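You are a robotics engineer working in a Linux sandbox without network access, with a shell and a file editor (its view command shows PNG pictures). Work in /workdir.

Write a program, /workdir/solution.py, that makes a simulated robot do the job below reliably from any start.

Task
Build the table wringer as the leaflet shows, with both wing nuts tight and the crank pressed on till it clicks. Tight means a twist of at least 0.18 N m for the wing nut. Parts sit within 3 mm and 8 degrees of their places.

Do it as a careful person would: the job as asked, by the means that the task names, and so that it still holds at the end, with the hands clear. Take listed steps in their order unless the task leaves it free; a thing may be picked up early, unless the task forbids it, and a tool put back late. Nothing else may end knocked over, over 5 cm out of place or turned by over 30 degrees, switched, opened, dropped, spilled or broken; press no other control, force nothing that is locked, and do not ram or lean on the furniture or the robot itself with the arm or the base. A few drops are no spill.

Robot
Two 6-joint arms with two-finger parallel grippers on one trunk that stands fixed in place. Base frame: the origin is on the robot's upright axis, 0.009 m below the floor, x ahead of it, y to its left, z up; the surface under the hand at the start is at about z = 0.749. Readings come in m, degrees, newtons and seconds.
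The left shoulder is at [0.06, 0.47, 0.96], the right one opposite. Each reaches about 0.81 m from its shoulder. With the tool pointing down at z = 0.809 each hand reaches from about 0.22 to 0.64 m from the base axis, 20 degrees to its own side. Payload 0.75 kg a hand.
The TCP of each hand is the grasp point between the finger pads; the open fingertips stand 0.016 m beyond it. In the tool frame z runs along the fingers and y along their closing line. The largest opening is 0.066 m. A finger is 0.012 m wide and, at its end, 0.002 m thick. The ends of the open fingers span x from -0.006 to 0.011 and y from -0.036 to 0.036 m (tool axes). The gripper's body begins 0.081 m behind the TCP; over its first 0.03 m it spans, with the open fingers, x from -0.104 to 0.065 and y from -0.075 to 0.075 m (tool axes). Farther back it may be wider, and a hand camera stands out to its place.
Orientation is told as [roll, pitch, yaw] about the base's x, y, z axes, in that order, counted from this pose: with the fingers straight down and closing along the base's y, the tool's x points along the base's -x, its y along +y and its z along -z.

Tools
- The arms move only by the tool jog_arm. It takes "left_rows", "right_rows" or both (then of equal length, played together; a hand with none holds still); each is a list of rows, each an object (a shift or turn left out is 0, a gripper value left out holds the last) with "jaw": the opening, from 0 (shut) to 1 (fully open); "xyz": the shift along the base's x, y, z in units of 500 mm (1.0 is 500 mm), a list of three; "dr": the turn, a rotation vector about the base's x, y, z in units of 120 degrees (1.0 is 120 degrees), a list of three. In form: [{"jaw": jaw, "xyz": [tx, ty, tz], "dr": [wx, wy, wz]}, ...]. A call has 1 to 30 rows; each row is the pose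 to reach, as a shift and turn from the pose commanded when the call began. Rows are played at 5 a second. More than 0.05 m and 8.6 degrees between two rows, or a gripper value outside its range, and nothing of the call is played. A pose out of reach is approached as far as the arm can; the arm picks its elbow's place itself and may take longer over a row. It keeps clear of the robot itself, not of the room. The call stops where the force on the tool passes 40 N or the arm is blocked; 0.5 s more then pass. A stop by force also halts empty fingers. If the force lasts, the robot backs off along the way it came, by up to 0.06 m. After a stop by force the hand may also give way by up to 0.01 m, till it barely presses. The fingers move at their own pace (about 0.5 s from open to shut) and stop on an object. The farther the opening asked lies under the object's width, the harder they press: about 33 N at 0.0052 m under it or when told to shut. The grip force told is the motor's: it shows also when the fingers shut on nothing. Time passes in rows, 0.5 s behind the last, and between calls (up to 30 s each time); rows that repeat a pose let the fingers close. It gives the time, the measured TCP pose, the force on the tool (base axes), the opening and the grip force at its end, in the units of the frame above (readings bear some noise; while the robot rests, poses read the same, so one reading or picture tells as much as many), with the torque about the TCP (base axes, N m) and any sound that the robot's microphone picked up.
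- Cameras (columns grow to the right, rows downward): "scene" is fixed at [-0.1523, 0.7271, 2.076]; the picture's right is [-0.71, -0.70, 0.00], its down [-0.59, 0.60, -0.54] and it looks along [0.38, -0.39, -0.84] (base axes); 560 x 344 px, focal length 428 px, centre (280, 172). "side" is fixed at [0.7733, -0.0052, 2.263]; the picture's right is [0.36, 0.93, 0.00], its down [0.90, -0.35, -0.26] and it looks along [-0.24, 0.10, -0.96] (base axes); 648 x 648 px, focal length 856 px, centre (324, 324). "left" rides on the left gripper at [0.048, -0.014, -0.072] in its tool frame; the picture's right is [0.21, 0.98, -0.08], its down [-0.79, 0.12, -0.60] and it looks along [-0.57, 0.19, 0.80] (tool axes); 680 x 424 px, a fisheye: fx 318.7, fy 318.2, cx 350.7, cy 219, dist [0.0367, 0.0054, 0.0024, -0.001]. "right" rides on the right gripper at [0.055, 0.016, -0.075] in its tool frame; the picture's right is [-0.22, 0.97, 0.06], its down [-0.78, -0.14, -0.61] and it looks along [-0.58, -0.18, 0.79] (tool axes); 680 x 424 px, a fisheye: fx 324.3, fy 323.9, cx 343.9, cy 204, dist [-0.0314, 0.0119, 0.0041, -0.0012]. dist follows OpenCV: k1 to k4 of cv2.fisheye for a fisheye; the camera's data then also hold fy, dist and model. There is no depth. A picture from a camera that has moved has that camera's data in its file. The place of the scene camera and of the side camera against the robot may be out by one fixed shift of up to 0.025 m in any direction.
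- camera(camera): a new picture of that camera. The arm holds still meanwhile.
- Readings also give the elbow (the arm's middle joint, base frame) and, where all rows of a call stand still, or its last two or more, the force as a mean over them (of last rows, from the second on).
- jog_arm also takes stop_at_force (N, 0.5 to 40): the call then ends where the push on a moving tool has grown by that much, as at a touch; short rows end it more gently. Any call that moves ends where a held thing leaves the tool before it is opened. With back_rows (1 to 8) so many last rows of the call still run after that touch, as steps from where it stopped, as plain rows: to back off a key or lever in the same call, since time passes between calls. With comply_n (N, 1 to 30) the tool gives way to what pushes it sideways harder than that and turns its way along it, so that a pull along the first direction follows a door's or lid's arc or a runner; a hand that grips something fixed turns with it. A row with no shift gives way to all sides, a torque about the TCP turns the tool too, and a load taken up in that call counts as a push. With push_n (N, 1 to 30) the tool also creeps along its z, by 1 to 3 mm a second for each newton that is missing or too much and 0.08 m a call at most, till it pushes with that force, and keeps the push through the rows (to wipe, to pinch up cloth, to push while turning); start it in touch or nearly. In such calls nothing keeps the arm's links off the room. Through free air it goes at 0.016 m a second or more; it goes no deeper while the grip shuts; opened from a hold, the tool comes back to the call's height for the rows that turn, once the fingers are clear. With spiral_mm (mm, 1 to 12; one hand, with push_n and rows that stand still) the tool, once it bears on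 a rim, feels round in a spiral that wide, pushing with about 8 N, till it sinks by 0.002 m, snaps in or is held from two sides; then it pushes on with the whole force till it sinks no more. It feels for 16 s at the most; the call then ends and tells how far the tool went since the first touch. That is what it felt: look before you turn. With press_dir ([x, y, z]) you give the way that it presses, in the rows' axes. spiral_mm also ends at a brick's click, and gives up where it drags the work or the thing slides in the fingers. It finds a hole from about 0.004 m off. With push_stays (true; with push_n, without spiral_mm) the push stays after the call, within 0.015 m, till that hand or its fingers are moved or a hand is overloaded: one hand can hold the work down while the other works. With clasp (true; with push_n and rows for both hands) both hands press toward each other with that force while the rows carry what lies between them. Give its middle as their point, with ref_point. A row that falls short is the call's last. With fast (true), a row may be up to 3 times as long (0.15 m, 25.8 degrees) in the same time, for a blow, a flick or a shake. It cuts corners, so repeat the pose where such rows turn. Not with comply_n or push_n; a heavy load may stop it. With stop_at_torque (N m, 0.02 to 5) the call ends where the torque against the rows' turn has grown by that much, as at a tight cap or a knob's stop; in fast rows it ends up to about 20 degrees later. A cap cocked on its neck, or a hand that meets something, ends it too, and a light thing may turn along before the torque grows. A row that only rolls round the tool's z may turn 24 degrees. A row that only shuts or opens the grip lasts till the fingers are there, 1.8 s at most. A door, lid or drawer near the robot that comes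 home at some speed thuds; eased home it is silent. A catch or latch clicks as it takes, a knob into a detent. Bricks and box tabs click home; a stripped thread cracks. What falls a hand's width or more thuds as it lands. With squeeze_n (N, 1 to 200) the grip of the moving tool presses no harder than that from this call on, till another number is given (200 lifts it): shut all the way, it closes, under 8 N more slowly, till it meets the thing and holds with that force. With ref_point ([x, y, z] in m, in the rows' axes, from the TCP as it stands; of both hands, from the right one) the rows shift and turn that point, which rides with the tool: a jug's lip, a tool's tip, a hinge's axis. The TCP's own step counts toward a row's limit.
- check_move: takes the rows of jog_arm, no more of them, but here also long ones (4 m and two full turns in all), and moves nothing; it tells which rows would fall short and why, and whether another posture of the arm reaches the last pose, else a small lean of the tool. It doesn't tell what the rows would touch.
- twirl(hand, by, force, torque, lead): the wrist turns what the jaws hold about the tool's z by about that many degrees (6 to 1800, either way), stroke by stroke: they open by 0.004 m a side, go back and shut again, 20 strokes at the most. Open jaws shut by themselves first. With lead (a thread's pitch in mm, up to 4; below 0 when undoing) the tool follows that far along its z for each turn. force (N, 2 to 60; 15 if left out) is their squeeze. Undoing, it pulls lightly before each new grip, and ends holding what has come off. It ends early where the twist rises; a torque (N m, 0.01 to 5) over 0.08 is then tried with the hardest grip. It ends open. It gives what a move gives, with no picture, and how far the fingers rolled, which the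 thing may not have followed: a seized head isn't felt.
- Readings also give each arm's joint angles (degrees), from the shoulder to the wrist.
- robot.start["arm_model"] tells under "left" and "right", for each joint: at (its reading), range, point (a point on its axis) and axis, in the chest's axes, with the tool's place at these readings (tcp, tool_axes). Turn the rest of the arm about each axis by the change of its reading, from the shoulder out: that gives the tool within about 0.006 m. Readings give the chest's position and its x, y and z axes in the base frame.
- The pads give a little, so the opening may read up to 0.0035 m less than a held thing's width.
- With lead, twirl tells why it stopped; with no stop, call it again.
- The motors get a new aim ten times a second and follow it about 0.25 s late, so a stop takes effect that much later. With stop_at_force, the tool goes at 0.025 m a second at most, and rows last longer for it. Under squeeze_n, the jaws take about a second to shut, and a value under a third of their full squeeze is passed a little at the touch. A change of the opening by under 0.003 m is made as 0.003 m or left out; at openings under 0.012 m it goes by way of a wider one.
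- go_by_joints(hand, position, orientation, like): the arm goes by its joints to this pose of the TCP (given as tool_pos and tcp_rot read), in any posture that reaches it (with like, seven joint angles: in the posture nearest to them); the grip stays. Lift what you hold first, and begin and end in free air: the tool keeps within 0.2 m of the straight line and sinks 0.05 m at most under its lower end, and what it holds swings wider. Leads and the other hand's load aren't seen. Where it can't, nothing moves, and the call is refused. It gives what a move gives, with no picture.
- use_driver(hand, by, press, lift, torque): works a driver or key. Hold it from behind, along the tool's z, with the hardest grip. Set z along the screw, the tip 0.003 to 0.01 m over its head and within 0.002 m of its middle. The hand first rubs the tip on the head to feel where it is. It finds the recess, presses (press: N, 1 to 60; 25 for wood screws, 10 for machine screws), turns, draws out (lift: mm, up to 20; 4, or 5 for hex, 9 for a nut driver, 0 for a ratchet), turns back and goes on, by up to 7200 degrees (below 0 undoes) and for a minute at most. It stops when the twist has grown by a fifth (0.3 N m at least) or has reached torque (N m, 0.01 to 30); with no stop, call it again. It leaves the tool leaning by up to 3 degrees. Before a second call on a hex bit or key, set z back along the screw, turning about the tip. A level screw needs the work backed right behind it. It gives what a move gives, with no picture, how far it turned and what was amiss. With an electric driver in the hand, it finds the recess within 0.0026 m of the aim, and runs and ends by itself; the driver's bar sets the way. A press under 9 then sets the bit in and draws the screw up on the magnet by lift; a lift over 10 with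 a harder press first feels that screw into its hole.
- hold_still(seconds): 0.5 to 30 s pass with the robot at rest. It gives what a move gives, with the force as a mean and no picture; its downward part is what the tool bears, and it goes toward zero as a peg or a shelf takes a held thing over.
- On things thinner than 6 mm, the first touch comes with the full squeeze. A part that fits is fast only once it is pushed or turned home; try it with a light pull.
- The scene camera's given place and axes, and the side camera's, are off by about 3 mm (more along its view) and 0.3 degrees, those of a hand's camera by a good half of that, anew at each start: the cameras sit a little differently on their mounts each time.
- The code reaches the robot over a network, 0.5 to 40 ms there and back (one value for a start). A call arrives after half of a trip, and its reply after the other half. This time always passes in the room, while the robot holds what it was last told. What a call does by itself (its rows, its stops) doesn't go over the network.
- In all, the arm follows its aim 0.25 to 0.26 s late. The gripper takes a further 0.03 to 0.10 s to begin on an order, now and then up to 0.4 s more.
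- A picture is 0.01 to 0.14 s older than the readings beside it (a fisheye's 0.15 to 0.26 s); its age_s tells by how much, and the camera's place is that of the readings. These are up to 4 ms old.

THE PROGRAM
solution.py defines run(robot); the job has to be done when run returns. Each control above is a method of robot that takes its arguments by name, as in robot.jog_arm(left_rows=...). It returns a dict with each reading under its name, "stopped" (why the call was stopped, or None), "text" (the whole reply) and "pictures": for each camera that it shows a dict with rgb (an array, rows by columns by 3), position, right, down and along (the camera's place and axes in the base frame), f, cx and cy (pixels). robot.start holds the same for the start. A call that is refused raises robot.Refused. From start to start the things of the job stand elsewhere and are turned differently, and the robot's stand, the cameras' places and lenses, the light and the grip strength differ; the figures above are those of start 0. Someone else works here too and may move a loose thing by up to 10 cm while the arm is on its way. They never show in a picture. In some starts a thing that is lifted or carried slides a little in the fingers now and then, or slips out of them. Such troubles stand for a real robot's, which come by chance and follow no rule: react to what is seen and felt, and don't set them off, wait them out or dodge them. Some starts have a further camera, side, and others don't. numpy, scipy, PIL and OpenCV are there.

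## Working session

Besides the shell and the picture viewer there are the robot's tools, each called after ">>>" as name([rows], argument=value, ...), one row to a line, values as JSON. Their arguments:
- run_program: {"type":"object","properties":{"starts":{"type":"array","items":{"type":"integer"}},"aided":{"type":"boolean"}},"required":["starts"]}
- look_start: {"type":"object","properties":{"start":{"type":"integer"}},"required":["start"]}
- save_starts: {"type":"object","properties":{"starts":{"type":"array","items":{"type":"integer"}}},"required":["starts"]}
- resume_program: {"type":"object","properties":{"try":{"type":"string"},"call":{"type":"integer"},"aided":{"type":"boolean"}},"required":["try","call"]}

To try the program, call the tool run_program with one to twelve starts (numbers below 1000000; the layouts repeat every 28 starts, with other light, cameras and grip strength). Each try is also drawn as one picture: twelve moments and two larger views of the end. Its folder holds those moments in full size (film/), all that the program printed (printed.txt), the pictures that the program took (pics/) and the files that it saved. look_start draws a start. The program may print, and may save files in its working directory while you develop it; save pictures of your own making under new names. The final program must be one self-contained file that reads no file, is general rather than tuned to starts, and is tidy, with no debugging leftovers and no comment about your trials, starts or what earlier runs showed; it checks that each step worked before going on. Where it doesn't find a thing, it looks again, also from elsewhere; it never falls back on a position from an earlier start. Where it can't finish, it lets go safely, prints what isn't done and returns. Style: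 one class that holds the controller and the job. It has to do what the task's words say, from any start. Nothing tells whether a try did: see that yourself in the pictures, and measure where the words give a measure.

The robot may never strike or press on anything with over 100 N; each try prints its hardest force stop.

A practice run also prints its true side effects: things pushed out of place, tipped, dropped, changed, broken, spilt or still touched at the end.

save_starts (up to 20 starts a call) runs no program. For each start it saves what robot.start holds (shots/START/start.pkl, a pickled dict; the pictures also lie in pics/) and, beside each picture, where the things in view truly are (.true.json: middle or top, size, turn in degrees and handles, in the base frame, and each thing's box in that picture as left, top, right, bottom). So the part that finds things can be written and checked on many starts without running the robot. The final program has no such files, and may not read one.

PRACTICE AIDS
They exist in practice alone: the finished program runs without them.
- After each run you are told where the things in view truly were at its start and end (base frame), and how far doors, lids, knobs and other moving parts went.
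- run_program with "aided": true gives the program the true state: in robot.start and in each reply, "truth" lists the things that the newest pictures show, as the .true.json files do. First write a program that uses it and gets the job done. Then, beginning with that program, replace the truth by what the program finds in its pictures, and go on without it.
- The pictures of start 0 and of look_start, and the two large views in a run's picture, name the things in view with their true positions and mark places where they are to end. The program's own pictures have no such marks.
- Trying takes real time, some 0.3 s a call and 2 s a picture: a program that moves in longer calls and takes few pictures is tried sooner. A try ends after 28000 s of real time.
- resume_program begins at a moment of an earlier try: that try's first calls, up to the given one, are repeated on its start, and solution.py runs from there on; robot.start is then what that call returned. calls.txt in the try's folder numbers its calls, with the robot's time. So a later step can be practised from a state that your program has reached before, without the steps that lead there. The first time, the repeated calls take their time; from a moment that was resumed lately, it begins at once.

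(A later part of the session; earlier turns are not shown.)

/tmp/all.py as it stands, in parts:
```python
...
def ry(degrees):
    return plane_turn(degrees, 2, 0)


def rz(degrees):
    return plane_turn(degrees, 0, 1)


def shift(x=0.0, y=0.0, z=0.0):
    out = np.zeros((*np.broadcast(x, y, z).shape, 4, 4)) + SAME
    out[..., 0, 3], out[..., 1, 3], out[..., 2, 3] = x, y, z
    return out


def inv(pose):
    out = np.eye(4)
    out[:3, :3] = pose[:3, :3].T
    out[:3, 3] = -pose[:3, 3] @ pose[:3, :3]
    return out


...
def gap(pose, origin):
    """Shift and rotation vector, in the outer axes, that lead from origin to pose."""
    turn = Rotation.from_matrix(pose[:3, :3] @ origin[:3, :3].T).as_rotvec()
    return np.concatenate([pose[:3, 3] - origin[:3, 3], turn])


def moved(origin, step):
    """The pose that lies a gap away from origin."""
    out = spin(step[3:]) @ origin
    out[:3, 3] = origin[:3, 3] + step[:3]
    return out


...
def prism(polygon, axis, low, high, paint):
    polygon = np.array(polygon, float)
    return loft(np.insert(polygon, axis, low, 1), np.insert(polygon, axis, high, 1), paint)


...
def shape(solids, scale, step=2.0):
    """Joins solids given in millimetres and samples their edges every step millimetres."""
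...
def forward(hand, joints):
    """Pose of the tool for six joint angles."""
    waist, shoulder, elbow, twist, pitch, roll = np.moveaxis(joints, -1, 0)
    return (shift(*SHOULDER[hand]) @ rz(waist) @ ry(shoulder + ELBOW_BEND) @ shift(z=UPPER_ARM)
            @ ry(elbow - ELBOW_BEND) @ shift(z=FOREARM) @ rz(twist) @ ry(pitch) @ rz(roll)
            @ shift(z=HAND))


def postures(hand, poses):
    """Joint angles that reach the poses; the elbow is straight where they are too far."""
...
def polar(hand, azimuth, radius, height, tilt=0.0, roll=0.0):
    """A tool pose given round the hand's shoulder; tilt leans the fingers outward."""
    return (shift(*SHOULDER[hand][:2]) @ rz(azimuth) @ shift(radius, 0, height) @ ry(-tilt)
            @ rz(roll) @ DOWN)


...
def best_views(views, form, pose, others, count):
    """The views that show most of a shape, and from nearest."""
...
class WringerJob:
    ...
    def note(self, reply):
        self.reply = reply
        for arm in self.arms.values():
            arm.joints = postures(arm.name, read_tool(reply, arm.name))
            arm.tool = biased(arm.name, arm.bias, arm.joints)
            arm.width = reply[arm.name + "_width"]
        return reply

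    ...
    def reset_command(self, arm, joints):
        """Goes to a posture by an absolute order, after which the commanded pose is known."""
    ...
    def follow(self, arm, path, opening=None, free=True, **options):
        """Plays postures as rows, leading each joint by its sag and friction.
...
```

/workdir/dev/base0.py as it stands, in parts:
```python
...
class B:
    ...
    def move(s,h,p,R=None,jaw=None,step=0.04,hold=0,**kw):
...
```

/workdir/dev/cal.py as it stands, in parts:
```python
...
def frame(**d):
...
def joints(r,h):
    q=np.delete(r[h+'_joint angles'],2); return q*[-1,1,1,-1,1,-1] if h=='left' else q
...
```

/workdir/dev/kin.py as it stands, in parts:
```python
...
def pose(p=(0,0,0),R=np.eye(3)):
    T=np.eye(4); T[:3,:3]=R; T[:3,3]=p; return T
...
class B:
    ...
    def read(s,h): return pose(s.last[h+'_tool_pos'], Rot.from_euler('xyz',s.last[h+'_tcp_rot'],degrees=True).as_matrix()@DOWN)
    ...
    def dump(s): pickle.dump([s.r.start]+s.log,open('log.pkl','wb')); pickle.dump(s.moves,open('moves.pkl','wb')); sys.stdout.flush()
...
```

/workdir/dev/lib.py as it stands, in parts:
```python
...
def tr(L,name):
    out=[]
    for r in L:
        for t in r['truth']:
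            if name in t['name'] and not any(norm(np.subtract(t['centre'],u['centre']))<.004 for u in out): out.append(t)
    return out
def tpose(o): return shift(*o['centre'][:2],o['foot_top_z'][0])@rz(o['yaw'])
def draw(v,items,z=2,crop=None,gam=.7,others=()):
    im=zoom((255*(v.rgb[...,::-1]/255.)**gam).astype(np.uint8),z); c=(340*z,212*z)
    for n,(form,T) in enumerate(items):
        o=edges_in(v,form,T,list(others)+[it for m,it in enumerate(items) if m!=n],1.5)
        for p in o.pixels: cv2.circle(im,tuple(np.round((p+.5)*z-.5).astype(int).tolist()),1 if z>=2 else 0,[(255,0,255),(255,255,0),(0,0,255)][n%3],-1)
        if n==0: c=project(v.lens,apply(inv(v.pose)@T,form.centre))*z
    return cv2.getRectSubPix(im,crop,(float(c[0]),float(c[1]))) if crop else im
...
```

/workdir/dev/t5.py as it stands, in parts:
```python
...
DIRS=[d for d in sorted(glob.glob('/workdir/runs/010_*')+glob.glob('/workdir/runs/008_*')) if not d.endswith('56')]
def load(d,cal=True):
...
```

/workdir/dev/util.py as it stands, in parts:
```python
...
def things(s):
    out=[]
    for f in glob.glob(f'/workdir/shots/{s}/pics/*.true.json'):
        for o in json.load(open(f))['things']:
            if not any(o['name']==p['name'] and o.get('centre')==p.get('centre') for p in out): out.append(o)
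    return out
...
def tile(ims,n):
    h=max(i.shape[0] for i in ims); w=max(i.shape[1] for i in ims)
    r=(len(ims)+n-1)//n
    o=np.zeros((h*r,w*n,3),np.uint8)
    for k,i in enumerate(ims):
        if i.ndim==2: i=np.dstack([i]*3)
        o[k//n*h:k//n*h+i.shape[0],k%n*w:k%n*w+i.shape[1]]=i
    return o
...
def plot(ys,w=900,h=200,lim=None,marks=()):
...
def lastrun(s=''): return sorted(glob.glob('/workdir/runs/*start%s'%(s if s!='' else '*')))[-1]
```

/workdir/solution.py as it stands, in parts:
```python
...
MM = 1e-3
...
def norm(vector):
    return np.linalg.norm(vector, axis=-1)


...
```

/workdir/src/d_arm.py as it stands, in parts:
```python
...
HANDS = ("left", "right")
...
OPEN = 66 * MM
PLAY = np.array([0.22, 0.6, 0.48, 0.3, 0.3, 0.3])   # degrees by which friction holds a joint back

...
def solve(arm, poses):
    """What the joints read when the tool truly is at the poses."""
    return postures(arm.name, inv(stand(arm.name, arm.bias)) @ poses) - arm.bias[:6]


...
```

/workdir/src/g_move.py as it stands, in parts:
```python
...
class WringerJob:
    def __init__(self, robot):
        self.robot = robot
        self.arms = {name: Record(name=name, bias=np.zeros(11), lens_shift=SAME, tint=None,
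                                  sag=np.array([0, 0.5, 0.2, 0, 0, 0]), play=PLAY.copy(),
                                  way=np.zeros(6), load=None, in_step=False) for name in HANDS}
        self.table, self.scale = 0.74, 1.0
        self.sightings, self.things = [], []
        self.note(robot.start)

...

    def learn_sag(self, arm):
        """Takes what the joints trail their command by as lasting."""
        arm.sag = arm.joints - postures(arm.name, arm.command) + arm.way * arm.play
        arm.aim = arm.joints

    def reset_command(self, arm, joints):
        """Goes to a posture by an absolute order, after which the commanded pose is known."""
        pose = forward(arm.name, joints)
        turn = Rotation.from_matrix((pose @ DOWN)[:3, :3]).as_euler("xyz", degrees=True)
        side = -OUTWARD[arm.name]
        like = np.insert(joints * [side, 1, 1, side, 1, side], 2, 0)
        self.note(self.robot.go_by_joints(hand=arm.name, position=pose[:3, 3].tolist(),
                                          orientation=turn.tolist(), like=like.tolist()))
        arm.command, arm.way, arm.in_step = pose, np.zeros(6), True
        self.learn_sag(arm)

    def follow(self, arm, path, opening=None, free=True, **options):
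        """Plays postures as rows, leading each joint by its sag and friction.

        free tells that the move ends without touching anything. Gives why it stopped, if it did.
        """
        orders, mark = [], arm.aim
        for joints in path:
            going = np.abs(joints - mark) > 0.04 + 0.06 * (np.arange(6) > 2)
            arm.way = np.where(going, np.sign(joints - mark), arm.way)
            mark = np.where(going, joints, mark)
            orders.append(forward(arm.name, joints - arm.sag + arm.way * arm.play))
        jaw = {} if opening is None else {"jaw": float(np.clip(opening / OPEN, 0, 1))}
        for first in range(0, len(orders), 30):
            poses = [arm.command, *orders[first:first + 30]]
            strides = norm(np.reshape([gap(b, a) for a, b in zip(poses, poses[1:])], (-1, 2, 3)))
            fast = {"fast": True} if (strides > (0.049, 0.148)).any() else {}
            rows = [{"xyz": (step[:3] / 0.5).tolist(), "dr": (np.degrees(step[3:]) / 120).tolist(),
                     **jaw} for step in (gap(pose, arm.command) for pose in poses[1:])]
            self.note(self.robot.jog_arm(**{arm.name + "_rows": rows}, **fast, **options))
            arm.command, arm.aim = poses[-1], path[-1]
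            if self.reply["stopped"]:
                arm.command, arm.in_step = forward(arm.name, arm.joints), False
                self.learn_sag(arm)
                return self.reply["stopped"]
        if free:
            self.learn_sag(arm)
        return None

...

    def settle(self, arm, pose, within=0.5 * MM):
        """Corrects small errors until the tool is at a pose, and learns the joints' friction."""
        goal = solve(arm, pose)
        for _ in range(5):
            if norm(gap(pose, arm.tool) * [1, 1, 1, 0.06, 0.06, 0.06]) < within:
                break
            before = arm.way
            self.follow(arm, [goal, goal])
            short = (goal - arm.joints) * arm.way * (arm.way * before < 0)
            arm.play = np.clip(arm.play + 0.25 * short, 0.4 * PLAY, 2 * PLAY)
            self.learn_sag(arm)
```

```bash
cd /workdir && cat > dev/x1.py <<'E'

import sys,time,pickle
def run(robot):
    sys.stdout=open('out.txt','w'); np.set_printoptions(suppress=True,linewidth=200,precision=2)
    J=WringerJob(robot); a=J.arms['left']; a.play*=0; LOG=[]
    T=polar('left',0,.42,1.04,0,0); J.reset_command(a,postures('left',T)); a.sag*=0
    def go(T,tag):
        if tag=='abs': J.reset_command(a,postures('left',T))
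        else: J.follow(a,[postures('left',T)],free=False)
        LOG.append((tag,T,J.reply))
    for i in range(30): T=shift(.0005)@T; go(T,'x')
    for i in range(30): T=shift(-.0005)@T; go(T,'x')
    for i in range(25): T=T@ry(.06); go(T,'ry')
    for i in range(20): T=T@rz(.06); go(T,'rz')
    for j,s in((4,-1),(2,-1),(1,1)):
        for i in range(25): T=forward('left',postures('left',T)+.07*s*np.eye(6)[j]); go(T,'j')
    for i in range(25): T=forward('left',postures('left',T)+.05*np.array([1,1,-1,1,1,1])); go(T,'abs')
    pickle.dump(LOG,open('l.pkl','wb')); sys.stdout.flush()
E
dev/mk dev/x1.py
```

```text
(no output)
```

>>> run_program(starts=[17], aided=true)

```text
start 17: the program ran to its end; ended at 154 s after 206 calls; force stops 0; side effects: none; picture: runs/013_start17/film.png
truly, at the start (base frame, m): green wringer frame middle [0.475, 0.173, 0.839], turned -79.0 degrees; white drip pan middle [0.485, 0.397, 0.75], turned 175.0 degrees; wooden bearing block middle [0.421, -0.072, 0.751], turned 50.0 degrees; wooden bearing block middle [0.255, -0.242, 0.751], turned -173.0 degrees; brass pressure block middle [0.588, -0.281, 0.764], turned 12.0 degrees; brass pressure block middle [0.616, 0.014, 0.764], turned 168.0 degrees; red rubber buffer middle [0.514, -0.067, 0.751], turned -93.0 degrees; red rubber buffer middle [0.347, 0.576, 0.751], turned 37.0 degrees; cream drive roller middle [0.329, 0.173, 0.766], turned -4.0 degrees; grey top roller middle [0.262, 0.19, 0.766], turned 176.0 degrees; green top bar middle [0.645, 0.64, 0.749], turned 63.0 degrees; wing nut middle [0.358, 0.412, 0.749], turned 34.0 degrees; wing nut middle [0.616, -0.075, 0.749], turned 136.0 degrees; green wringer crank middle [0.528, -0.15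, 0.754], turned 39.0 degrees; wooden roller rest middle [0.297, 0.187, 0.755], turned -94.0 degrees
truly, at the end (base frame, m): green wringer frame middle [0.475, 0.173, 0.839], turned -79.0 degrees; white drip pan middle [0.485, 0.397, 0.75], turned 175.0 degrees; wooden bearing block middle [0.421, -0.072, 0.751], turned 50.0 degrees; wooden bearing block middle [0.255, -0.242, 0.751], turned -173.0 degrees; brass pressure block middle [0.588, -0.281, 0.764], turned 12.0 degrees; brass pressure block middle [0.616, 0.014, 0.764], turned 168.0 degrees; red rubber buffer middle [0.514, -0.067, 0.751], turned -93.0 degrees; red rubber buffer middle [0.347, 0.576, 0.751], turned 37.0 degrees; cream drive roller middle [0.329, 0.173, 0.766], turned -4.0 degrees; grey top roller middle [0.262, 0.19, 0.766], turned 176.0 degrees; green top bar middle [0.645, 0.64, 0.749], turned 63.0 degrees; wing nut middle [0.358, 0.412, 0.749], turned 34.0 degrees; wing nut middle [0.616, -0.075, 0.749], turned 136.0 degrees; green wringer crank middle [0.528, -0.15, 0.754], turned 39.0 degrees; wooden roller rest middle [0.297, 0.187, 0.755], turned -94.0 degrees; masking tape middle [0.793, 0.595, 0.755], turned 118.0 degrees
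```

```bash
cd /workdir/dev && python -c "
from lib import *
L=pickle.load(open(lastrun()+'/l.pkl','rb')); c=np.array([postures('left',l[1]) for l in L]); q=np.array([np.delete(l[2]['left_joint angles'],2)*[-1,1,1,-1,1,-1] for l in L])-c[0]; c=c-c[0]
C=np.array([l[1][:3,3] for l in L]); P=np.array([l[2]['left_tool_pos'] for l in L])-C[0]; C=C-C[0]
cv2.imwrite('a.png',tile([plot([c[:,j],q[:,j]],1400,230,None,np.arange(-9,9,.5)) for j in (1,2,4,5)]+[plot([C[:,0]*1e3,P[:,0]*1e3,C[:,2]*1e3,P[:,2]*1e3],1400,230,None,np.arange(-50,50,5))],1))
print(np.diff([l[2]['time_s'] for l in L[-5:]]))
"
```

```text
[0.8 0.7 0.8 0.7]
```

View /workdir/dev/a.png

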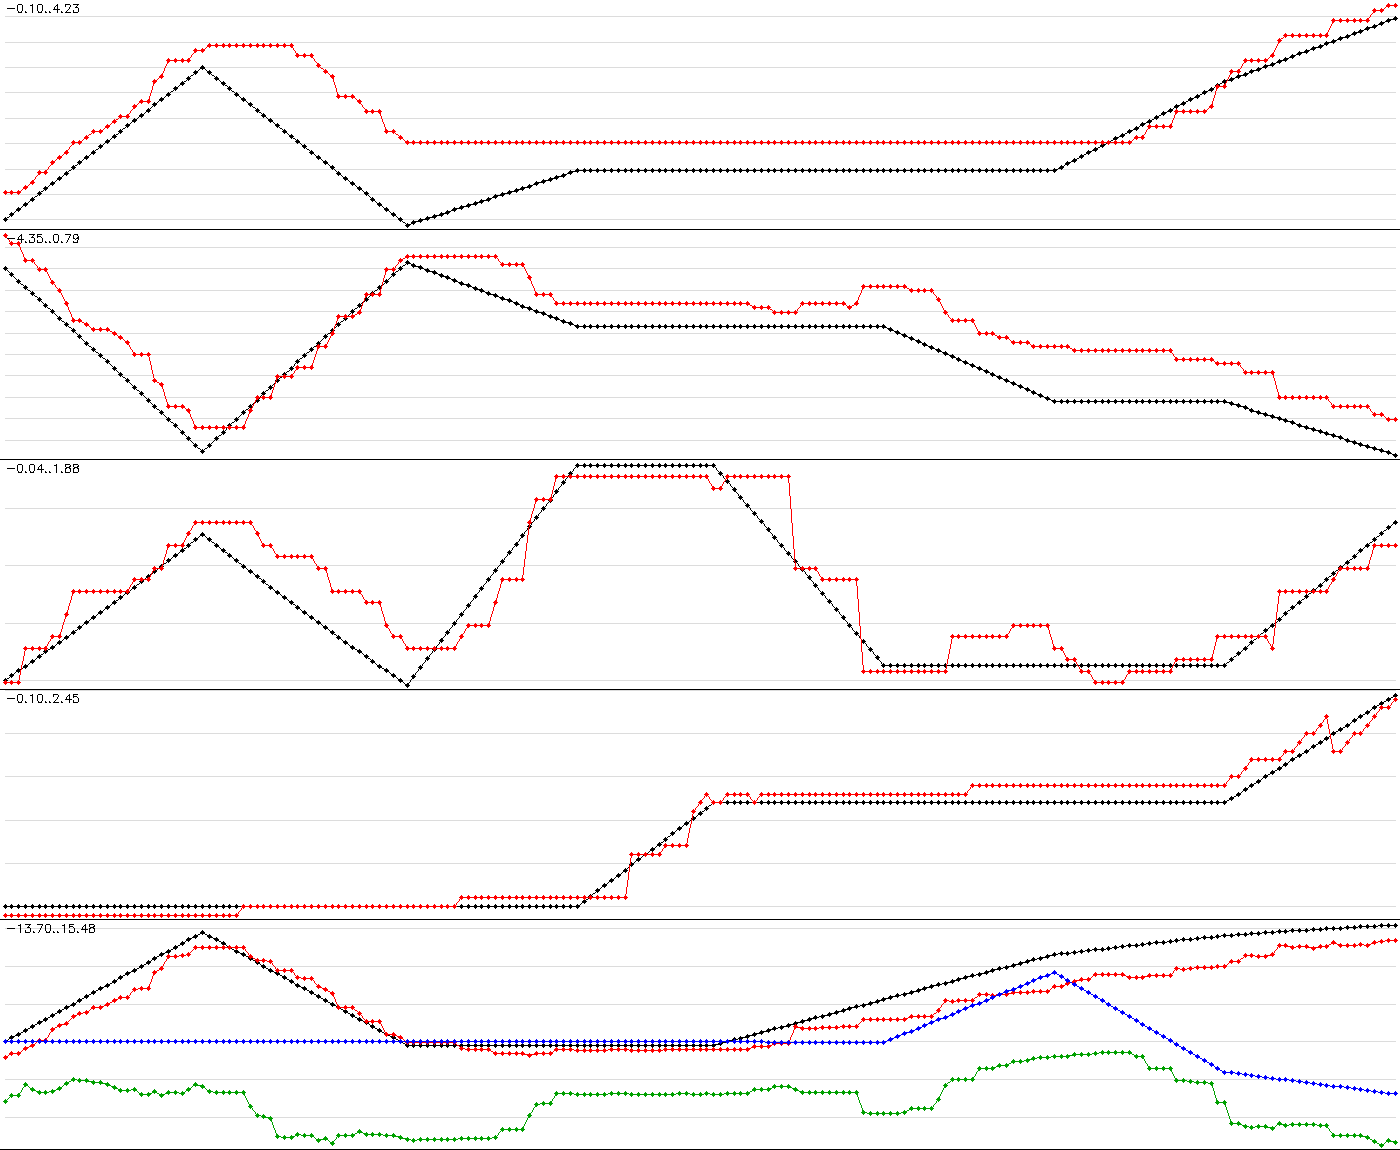

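```bash
cd /workdir && cat > dev/x1.py <<'E'

import sys,time,pickle
def run(robot):
    sys.stdout=open('out.txt','w'); np.set_printoptions(suppress=True,linewidth=200,precision=2)
    J=WringerJob(robot); a=J.arms['left']; a.play*=0; LOG=[]
    T=polar('left',0,.42,1.04,0,0); J.reset_command(a,postures('left',T)); a.sag*=0
    def go(Ts):
        J.follow(a,[postures('left',T) for T in Ts],free=False); LOG.append(('',Ts[-1],J.reply))
    for i in range(40): T=T@rz(.07); go([T])
    for i in range(30): T=T@rz(.07); go([T@ry(3),T])
    for i in range(30): T=T@rz(.07); go([T@rz(-3),T])
    for i in range(30): T=T@rz(.07); go([shift(z=.01)@T,T])
    for i in range(40): T=forward('left',postures('left',T)+.07*np.eye(6)[4]); go([T@rz(-3),T])
    pickle.dump(LOG,open('l.pkl','wb')); sys.stdout.flush()
E
dev/mk dev/x1.py
```

```text
(no output)
```

>>> run_program(starts=[17], aided=true)

```text
start 17: the program ran to its end; ended at 155 s after 171 calls; force stops 0; side effects: none; picture: runs/014_start17/film.png
truly, at the start (base frame, m): green wringer frame middle [0.475, 0.173, 0.839], turned -79.0 degrees; white drip pan middle [0.485, 0.397, 0.75], turned 175.0 degrees; wooden bearing block middle [0.421, -0.072, 0.751], turned 50.0 degrees; wooden bearing block middle [0.255, -0.242, 0.751], turned -173.0 degrees; brass pressure block middle [0.588, -0.281, 0.764], turned 12.0 degrees; brass pressure block middle [0.616, 0.014, 0.764], turned 168.0 degrees; red rubber buffer middle [0.514, -0.067, 0.751], turned -93.0 degrees; red rubber buffer middle [0.347, 0.576, 0.751], turned 37.0 degrees; cream drive roller middle [0.329, 0.173, 0.766], turned -4.0 degrees; grey top roller middle [0.262, 0.19, 0.766], turned 176.0 degrees; green top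 bar middle [0.645, 0.64, 0.749], turned 63.0 degrees; wing nut middle [0.358, 0.412, 0.749], turned 34.0 degrees; wing nut middle [0.616, -0.075, 0.749], turned 136.0 degrees; green wringer crank middle [0.528, -0.15, 0.754], turned 39.0 degrees; wooden roller rest middle [0.297, 0.187, 0.755], turned -94.0 degrees
truly, at the end (base frame, m): green wringer frame middle [0.475, 0.173, 0.839], turned -79.0 degrees; white drip pan middle [0.485, 0.397, 0.75], turned 175.0 degrees; wooden bearing block middle [0.421, -0.072, 0.751], turned 50.0 degrees; wooden bearing block middle [0.255, -0.242, 0.751], turned -173.0 degrees; brass pressure block middle [0.588, -0.281, 0.764], turned 12.0 degrees; brass pressure block middle [0.616, 0.014, 0.764], turned 168.0 degrees; red rubber buffer middle [0.514, -0.067, 0.751], turned -93.0 degrees; red rubber buffer middle [0.347, 0.576, 0.751], turned 37.0 degrees; cream drive roller middle [0.329, 0.173, 0.766], turned -4.0 degrees; grey top roller middle [0.262, 0.19, 0.766], turned 176.0 degrees; green top bar middle [0.645, 0.64, 0.749], turned 63.0 degrees; wing nut middle [0.358, 0.412, 0.749], turned 34.0 degrees; wing nut middle [0.616, -0.075, 0.749], turned 136.0 degrees; green wringer crank middle [0.528, -0.15, 0.754], turned 39.0 degrees; wooden roller rest middle [0.297, 0.187, 0.755], turned -94.0 degrees; masking tape middle [0.793, 0.595, 0.755], turned 118.0 degrees
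```

```bash
cd /workdir/dev && python -c "
from lib import *
L=pickle.load(open(lastrun()+'/l.pkl','rb')); c=np.array([postures('left',l[1]) for l in L]); q=np.array([np.delete(l[2]['left_joint angles'],2)*[-1,1,1,-1,1,-1] for l in L])-c[0]; c=c-c[0]
cv2.imwrite('a.png',tile([plot([c[:,j],q[:,j]],1200,h,None,np.arange(-9,12,.5)) for j,h in ((2,120),(4,250),(5,450))],1)[np.r_[0:120,450:700,900:1350]])
"
```

```text
(no output)
```

View /workdir/dev/a.png

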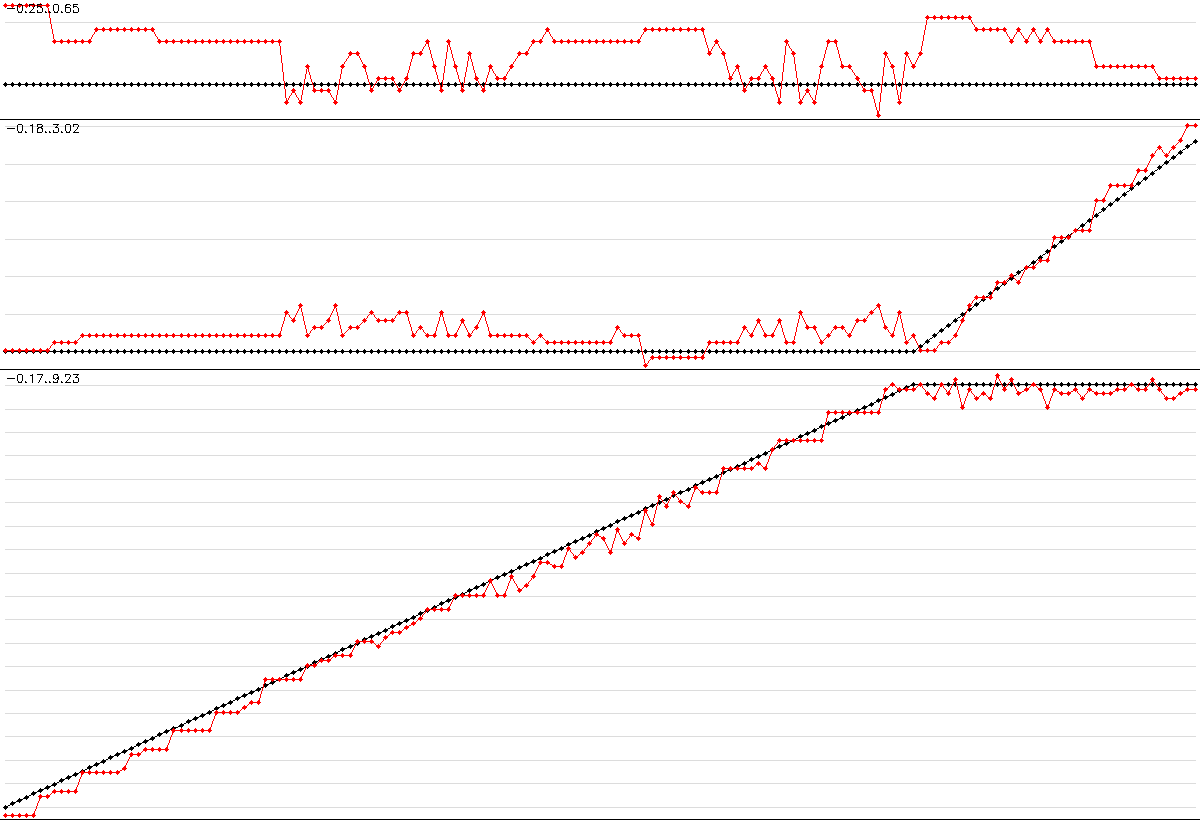

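```bash
cd /workdir
cat > dev/x1.py <<'E'

import sys,time,pickle
def run(robot):
    sys.stdout=open('out.txt','w'); np.set_printoptions(suppress=True,linewidth=200,precision=2)
    J=WringerJob(robot); a=J.arms['left']; H='left'; P=np.array([.13,.65,.45,.22,.18,.12])
    def raw(Ts):
        rows=[{"xyz":(s[:3]/.5).tolist(),"dr":(np.degrees(s[3:])/120).tolist()} for s in (gap(T,a.command) for T in Ts)]
        q=a.joints; J.note(robot.jog_arm(left_rows=rows)); a.command=Ts[-1]; return a.joints-q
    def learn(dq,g=1.):
        lag=a.joints-postures(H,a.command); new=np.where(abs(dq)>.13,lag+np.sign(dq)*P,np.clip(a.sag,lag-P,lag+P)); a.sag=a.sag+g*(new-a.sag)
    def v1(T): raw([shift(*(T-a.tool)[:3,3])@a.command])
    def v2(T,g=1.):
        o=a.command.copy()
        for _ in range(60):
            c=postures(H,o)+a.sag; o[:3,3]+=.7*(T-forward(H,np.clip(a.joints,c-P,c+P)))[:3,3]
        learn(raw([(o+a.command)/2,o]),g)
    def v2h(T): v2(T,.6)
    def v3(T,g=1.,kick=1.5):
        T=shift(*(T-a.tool)[:3,3])@a.tool; q=postures(H,T); e=q-a.joints
        c=np.where(abs(e)>.05,q-a.sag+np.sign(e)*P,postures(H,a.command)*.5+.5*(q-a.sag)); o=forward(H,c)
        learn(raw([moved(a.command,gap(o,a.command)/2),o@rz(kick),o]),g)
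    def v3h(T): v3(T,.6)
    def v3n(T): v3(T,.6,0)
    for name,f in (('v1',v1),('v2',v2),('v2h',v2h),('v3h',v3h),('v3n',v3n)):
        rng=np.random.default_rng(0); E=[]
        for i in range(8):
            T=polar(H,rng.uniform(-30,10),rng.uniform(.42,.52),1.0,0,90); play=a.play; sag=a.sag; J.reset_command(a,postures(H,shift(z=.03)@T)); a.sag=sag
            learn(raw([shift(z=z)@T for z in (.02,.012,.007,.005)])); row=[]
            for k in range(7):
                if k==4: T=shift(z=-.006)@T
                if k==5: T=shift(*rng.normal(size=2)*.0015)@T
                f(T); e=(a.tool-T)[:3,3]*1e3; row.append(e@rz(a.joints[0])[:3,:3])
            E.append(row)
        print(name,' '.join(str(r.round(1)) for r in np.sqrt(np.mean(np.square(E),0))),flush=True)
E
dev/mk dev/x1.py
```

```text
(no output)
```

>>> run_program(starts=[17,20], aided=true)

```text
start 17: the program ran to its end; ended at 378 s after 360 calls; force stops 0; side effects: none; picture: runs/015_start17/film.png
truly, at the start (base frame, m): green wringer frame middle [0.475, 0.173, 0.839], turned -79.0 degrees; white drip pan middle [0.485, 0.397, 0.75], turned 175.0 degrees; wooden bearing block middle [0.421, -0.072, 0.751], turned 50.0 degrees; wooden bearing block middle [0.255, -0.242, 0.751], turned -173.0 degrees; brass pressure block middle [0.588, -0.281, 0.764], turned 12.0 degrees; brass pressure block middle [0.616, 0.014, 0.764], turned 168.0 degrees; red rubber buffer middle [0.514, -0.067, 0.751], turned -93.0 degrees; red rubber buffer middle [0.347, 0.576, 0.751], turned 37.0 degrees; cream drive roller middle [0.329, 0.173, 0.766], turned -4.0 degrees; grey top roller middle [0.262, 0.19, 0.766], turned 176.0 degrees; green top bar middle [0.645, 0.64, 0.749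], turned 63.0 degrees; wing nut middle [0.358, 0.412, 0.749], turned 34.0 degrees; wing nut middle [0.616, -0.075, 0.749], turned 136.0 degrees; green wringer crank middle [0.528, -0.15, 0.754], turned 39.0 degrees; wooden roller rest middle [0.297, 0.187, 0.755], turned -94.0 degrees
truly, at the end (base frame, m): green wringer frame middle [0.475, 0.173, 0.839], turned -79.0 degrees; white drip pan middle [0.485, 0.397, 0.75], turned 175.0 degrees; wooden bearing block middle [0.421, -0.072, 0.751], turned 50.0 degrees; wooden bearing block middle [0.255, -0.242, 0.751], turned -173.0 degrees; brass pressure block middle [0.588, -0.281, 0.764], turned 12.0 degrees; brass pressure block middle [0.616, 0.014, 0.764], turned 168.0 degrees; red rubber buffer middle [0.514, -0.067, 0.751], turned -93.0 degrees; red rubber buffer middle [0.347, 0.576, 0.751], turned 37.0 degrees; cream drive roller middle [0.329, 0.173, 0.766], turned -4.0 degrees; grey top roller middle [0.262, 0.19, 0.766], turned 176.0 degrees; green top bar middle [0.645, 0.64, 0.749], turned 63.0 degrees; wing nut middle [0.358, 0.412, 0.749], turned 34.0 degrees; wing nut middle [0.616, -0.075, 0.749], turned 136.0 degrees; green wringer crank middle [0.528, -0.15, 0.754], turned 39.0 degrees; masking tape middle [0.793, 0.595, 0.755], turned 118.0 degrees; wooden roller rest middle [0.297, 0.187, 0.755], turned -94.0 degrees

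start 20: the program ran to its end; ended at 373 s after 360 calls; force stops 0; side effects: none; picture: runs/015_start20/film.png
truly, at the start (base frame, m): green wringer frame middle [0.625, 0.071, 0.834], turned -78.0 degrees; white drip pan middle [0.607, 0.304, 0.745], turned -162.0 degrees; wooden bearing block middle [0.528, 0.549, 0.746], turned -169.0 degrees; wooden bearing block middle [0.617, -0.125, 0.746], turned 109.0 degrees; brass pressure block middle [0.424, -0.209, 0.758], turned 139.0 degrees; brass pressure block middle [0.51, -0.143, 0.758], turned -35.0 degrees; red rubber buffer middle [0.447, 0.414, 0.746], turned -173.0 degrees; red rubber buffer middle [0.463, -0.323, 0.746], turned 8.0 degrees; cream drive roller middle [0.481, 0.07, 0.761], turned -7.0 degrees; grey top roller middle [0.403, 0.076, 0.761], turned 177.0 degrees; green top bar middle [0.753, 0.5, 0.743], turned -87.0 degrees; wing nut middle [0.534, -0.306, 0.744], turned -90.0 degrees; wing nut middle [0.577, -0.162, 0.744], turned 31.0 degrees; green wringer crank middle [0.614, -0.315, 0.749], turned 16.0 degrees; wooden roller rest middle [0.438, 0.075, 0.75], turned -93.0 degrees
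truly, at the end (base frame, m): green wringer frame middle [0.625, 0.071, 0.834], turned -78.0 degrees; white drip pan middle [0.607, 0.304, 0.745], turned -162.0 degrees; wooden bearing block middle [0.528, 0.549, 0.746], turned -169.0 degrees; wooden bearing block middle [0.617, -0.125, 0.746], turned 109.0 degrees; brass pressure block middle [0.424, -0.209, 0.758], turned 139.0 degrees; brass pressure block middle [0.51, -0.143, 0.758], turned -35.0 degrees; red rubber buffer middle [0.447, 0.414, 0.746], turned -173.0 degrees; red rubber buffer middle [0.463, -0.323, 0.746], turned 8.0 degrees; cream drive roller middle [0.481, 0.07, 0.761], turned -7.0 degrees; grey top roller middle [0.403, 0.076, 0.761], turned 177.0 degrees; green top bar middle [0.753, 0.5, 0.743], turned -87.0 degrees; wing nut middle [0.534, -0.306, 0.744], turned -90.0 degrees; wing nut middle [0.577, -0.162, 0.744], turned 31.0 degrees; green wringer crank middle [0.614, -0.315, 0.749], turned 16.0 degrees; wooden roller rest middle [0.438, 0.075, 0.75], turned -93.0 degrees
```

```bash
cd /workdir && cat runs/015*/out.txt
```

```text
v1 [0.8 0.5 2.6] [0.5 0.5 2.2] [0.6 0.5 2.2] [0.7 0.7 2.2] [0.8 0.6 2.6] [0.8 0.8 2.3] [0.5 0.7 2.4]
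v2 [0.6 0.8 1.3] [1.  0.4 1.9] [0.6 0.4 1.1] [0.8 0.4 1.9] [0.8 0.4 1. ] [0.7 0.8 1.8] [0.7 0.4 1.2]
v2h [0.6 0.5 2.6] [0.7 0.5 1.4] [0.7 0.4 1.7] [0.7 0.4 1.7] [0.9 0.5 0.8] [0.5 1.1 1.4] [0.7 0.5 1. ]
v3h [1.  0.4 2.9] [0.6 0.7 1.6] [0.6 0.4 1.6] [0.6 0.3 1.4] [0.6 0.6 1.4] [0.5 0.4 2.1] [0.9 0.4 1.4]
v3n [0.8 0.4 1.9] [0.9 0.3 1.3] [0.5 0.4 0.8] [0.6 0.3 2. ] [0.6 0.4 1.3] [0.5 0.3 1.2] [0.6 0.3 1.2]
v1 [1.3 0.5 2.9] [0.7 0.4 4.7] [1.1 0.4 3. ] [1.1 0.4 2.4] [0.9 0.5 3.8] [1.2 0.7 3. ] [0.9 0.7 2.6]
v2 [0.5 0.4 4.1] [0.6 0.4 3.2] [0.7 0.4 1.9] [1.2 0.2 3.4] [0.7 0.2 1.5] [0.8 0.9 2.2] [0.6 0.7 1.1]
v2h [0.6 0.3 4.9] [0.5 0.6 1.2] [0.4 0.4 1.1] [0.5 0.3 1.4] [1.2 0.3 1.3] [0.8 0.8 1.6] [0.4 0.3 1. ]
v3h [0.7 0.4 3. ] [0.3 0.3 1.2] [0.4 0.3 2.8] [0.4 0.2 0.8] [1.1 0.4 2.5] [0.5 0.7 3.1] [0.5 0.5 1.7]
v3n [0.5 0.4 3.4] [0.7 0.5 1.5] [0.5 0.4 1. ] [0.5 0.6 1.1] [0.9 0.4 1.8] [1.1 0.6 1.6] [1.  0.7 2.9]
```

```bash
cd /workdir
python - <<'E'
p='src/d_arm.py'; s=open(p).read()
s=s.replace('PLAY = np.array([0.22, 0.6, 0.48, 0.3, 0.3, 0.3])   # degrees by which friction holds a joint back','PLAY = np.array([0.13, 0.65, 0.45, 0.22, 0.18, 0.12])   # degrees that friction holds a joint back')
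open(p,'w').write(s)
p='src/g_move.py'; s=open(p).read()
s=s.replace('''sag=np.array([0, 0.5, 0.2, 0, 0, 0]), play=PLAY.copy(),
                                  way=np.zeros(6), load=None, in_step=False) for name in HANDS}''','''sag=np.zeros(6), load=None, in_step=False) for name in HANDS}''')
a=s.index('    def learn_sag'); b=s.index('    def reset_command')
s=s[:a]+'''    def learn_sag(self, arm, travel):
        """Learns how far the joints rest from their command, friction aside."""
        lag = arm.joints - postures(arm.name, arm.command)
        shown = np.where(np.abs(travel) > 0.13, lag + np.sign(travel) * PLAY,
                         np.clip(arm.sag, lag - PLAY, lag + PLAY))
        arm.sag = arm.sag + (0.85 if norm(travel) > 10 else 0.6) * (shown - arm.sag)
        arm.aim = arm.joints

'''+s[b:]
s=s.replace('''        arm.command, arm.way, arm.in_step = pose, np.zeros(6), True
        self.learn_sag(arm)
''','''        arm.command, arm.aim, arm.sag, arm.in_step = pose, arm.joints, arm.joints - joints, True
''')
s=s.replace('''        orders, mark = [], arm.aim
        for joints in path:
            going = np.abs(joints - mark) > 0.04 + 0.06 * (np.arange(6) > 2)
            arm.way = np.where(going, np.sign(joints - mark), arm.way)
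            mark = np.where(going, joints, mark)
            orders.append(forward(arm.name, joints - arm.sag + arm.way * arm.play))
''','''        orders, mark, before = [], arm.aim, arm.joints
        lead = np.clip(postures(arm.name, arm.command) + arm.sag - arm.aim, -PLAY, PLAY) * 0.7
        for joints in path:
            going = np.abs(joints - mark) > 0.05
            before = np.where(going & ((joints - mark) * lead < 0), mark, before)
            lead = np.where(going, np.sign(joints - mark) * PLAY, lead)
            mark = np.where(going, joints, mark)
            orders.append(forward(arm.name, joints - arm.sag + lead))
''').replace('''                arm.command, arm.in_step = forward(arm.name, arm.joints), False
                self.learn_sag(arm)
''','''                self.lose_step(arm)
''').replace('''            self.learn_sag(arm)
        return None
''','''            self.learn_sag(arm, arm.joints - before)
        return None

    def lose_step(self, arm):
        """After a stop the robot commands the pose that it has reached."""
        arm.command, arm.aim, arm.in_step = forward(arm.name, arm.joints - arm.sag), arm.joints, False
''')
a=s.index('    def settle')
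s=s[:a]+'''    def settle(self, arm, pose, within=1.0, tries=3):
        """Corrects the tool until it is within some millimetres of a pose, sideways above all."""
        for _ in range(tries):
            error = gap(pose, arm.tool)
            if norm(error[3:]) < np.radians(0.7 * within):
                error[3:] = 0
            if norm(error * [1, 1, 0.35, 0.03, 0.03, 0.03]) < within * MM:
                return
            goal = solve(arm, moved(arm.tool, error))
            self.follow(arm, [(arm.aim + goal) / 2, goal])
'''
open(p,'w').write(s)
E
cat dev/t6.py; sed -n 1,200p src/f_plan.py; python - <<'E'
import sys; sys.path.insert(0,'dev')
from util import *
for s in (2,3,4,5,6,8,13,18,22,23,24):
    T=things(s)+(things(s+28) if s<12 else []); g=lambda n:[o for o in T if n in o['name']][0]
    l=g('leaflet'); print(s,l['centre'],l['size'],l['yaw'],l['tilt'],g('frame')['size'][0],np.subtract(l['centre'],g('rest')['centre']).round(2))
E
```

```text
from t5 import *
if len(sys.argv)>2: boot(); DOUBT[3:]=.7
I=np.eye(4)
def objs(L,J):
    k=J.scale; F=tpose(tr(L,'frame')[0]); G=J.frame.pose@inv(F); out=[]
    for n,sol in (('drip',pan_solids()),('top bar',bar_solids()),('bearing',bearing_solids()),('brass',block_solids()),('buffer',buffer_solids()),('rest',rest_solids()),('nut',nut_solids()),('crank',crank_solids()),('cream',roller_solids('cream',179)),('grey top',roller_solids('grey',156))):
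        f=shape(sol,k,2 if n in('bearing','brass','buffer','nut','crank') else 4)
        for o in tr(L,n):
            if n=='nut': P=[shift(*o['centre'])@rz(a)@ry(95)@shift(*-f.centre) for a in range(0,360,30)]
            elif n=='crank': P=[shift(*o['centre'])@rz(o['yaw'])@rx(92)@shift(*-f.centre)]
            elif n in('cream','grey top'): P=[shift(*o['centre'])@rz(wrap(o['yaw'],180)-90)@shift(*-f.centre)]
            else: P=[tpose(o)]
            out.append((n,f,[G@p for p in P],o))
    return out
if __name__=='__main__':
  for d in DIRS[int(sys.argv[1])::2]:
    L,J,V=load(d); O=objs(L,J); data=[]; crops=[]
    for v in V:
        B=[]; good=[]
        for n,f,P,o in [('frame',J.frame.form,[J.frame.pose],None)]+O:
            c=apply(inv(v.pose)@P[0],f.centre); T=P[0]; ok=False
            if norm(c)<(.24 if f.radius<.04 else .45) and sample(v.clear,project(v.lens,c))>.9:
                a=max((track(v,expect(f,p,(5,5,1.5,.4,.4,10 if n=='nut' else 1.5))) for p in P),key=lambda a:a.score); T=a.pose; ok=a.score>.22
                if o and v.at is not None and norm(np.subtract(v.at,o['centre']))<.06: crops.append((n,label(draw(v,[(f,T)],1.3 if f.radius<.04 else .6,(160,130)),'%s %.2f'%(d[-2:],a.score))))
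            B.append((f,inv(v.pose)@T)); good.append(ok)
        px=np.dstack(np.meshgrid(np.arange(0,680,2),np.arange(0,424,2))); R=rays(v.lens,px).reshape(-1,3)
        dist,paint=cast_all(B,R); dg,_=cast_all([b for b,g in zip(B,good) if g],R)
        W=R@v.pose[:3,:3].T; X=v.pose[:3,3]+W*((J.table-v.pose[2,3])/np.minimum(W[:,2],-1e-3))[:,None]; ro=tr(L,'rest')[0]['centre']
        lab=np.where(np.isinf(dist),((X[:,0]>ro[0])&(X[:,0]<.55)&(abs(X[:,1]-ro[1])<.45))*1,np.where(dg==dist,paint,0)).reshape(212,340).astype(np.uint8)
        lab[(cv2.erode(lab,np.ones((3,3)))!=cv2.dilate(lab,np.ones((3,3))))|(v.clear[::2,::2]<.9)]=0
        c=colours(v.rgb)-J.arms[v.hand].tint; like=(norm(c[::4,::4,:2])<.08)&(abs(c[::4,::4,2])<.8)
        if like.mean()>.03: c[...,2]-=np.median(c[::4,::4,2][like])
        for p in range(1,len(PAINTS)):
            s=c[::2,::2][lab==p]
            if len(s)>10: data.append((p,v.hand,s[np.random.permutation(len(s))[:300]]))
    pickle.dump((data,crops),open(d+'/col.pkl','wb'))

def level(pose, height):
    """The pose with the same place and heading that stands upright at a height."""
    return shift(*pose[:2, 3], height) @ rz(heading(pose[:3, 0]))


def grid(step, height):
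    x, y = np.meshgrid(np.arange(0.1, 1.0, step), np.arange(-0.9, 1.15, step), indexing="ij")
    return np.dstack([x, y, np.full_like(x, height)])
2 [0.712, -0.369, 0.871] [0.441, 0.202, 0.279] -90.0 0 0.292 [ 0.43 -0.29  0.13]
3 [0.734, -0.199, 0.876] [0.413, 0.19, 0.261] -89.0 0 0.334 [ 0.45 -0.37  0.12]
4 [0.748, -0.042, 0.857] [0.398, 0.183, 0.251] -101.0 0 0.32 [ 0.38 -0.36  0.11]
5 [0.75, -0.201, 0.889] [0.447, 0.205, 0.282] -86.0 0 0.289 [ 0.44 -0.32  0.13]
6 [0.717, -0.248, 0.886] [0.44, 0.202, 0.278] -91.0 0 0.322 [ 0.42 -0.3   0.12]
8 [0.806, -0.382, 0.869] [0.426, 0.195, 0.269] -92.0 0 0.291 [ 0.46 -0.28  0.12]
13 [0.726, -0.073, 0.879] [0.412, 0.189, 0.26] -90.0 0 0.322 [ 0.38 -0.46  0.12]
18 [0.68, 0.018, 0.879] [0.439, 0.201, 0.277] -100.0 0 0.333 [ 0.39 -0.31  0.12]
22 [0.749, -0.156, 0.866] [0.405, 0.186, 0.256] -89.0 0 0.306 [ 0.43 -0.28  0.11]
23 [0.722, -0.153, 0.86] [0.389, 0.178, 0.246] -86.0 0 0.322 [ 0.38 -0.31  0.11]
24 [0.746, -0.296, 0.885] [0.449, 0.206, 0.284] -87.0 0 0.332 [ 0.46 -0.3   0.13]
```

```bash
cd /workdir/dev && python - <<'E'
from t5 import *
ims=[]
for d in [d for d in DIRS if '010' in d][:4]:
    L,J,V=load(d); o=tr(L,'leaflet')[0]; G=J.frame.pose@inv(tpose(tr(L,'frame')[0])); T=G@tpose(o)
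    f=shape([prism([(-98,0),(98,0),(0,272)],0,-215,215,'white')],o['size'][0]/.43,8)
    for v in best_views([v for v in V if v.tag=='survey'],f,T,[],1): ims.append(draw(v,[(f,T)],1))
cv2.imwrite('a.png',tile(ims,2))
E
```

```text
(no output)
```

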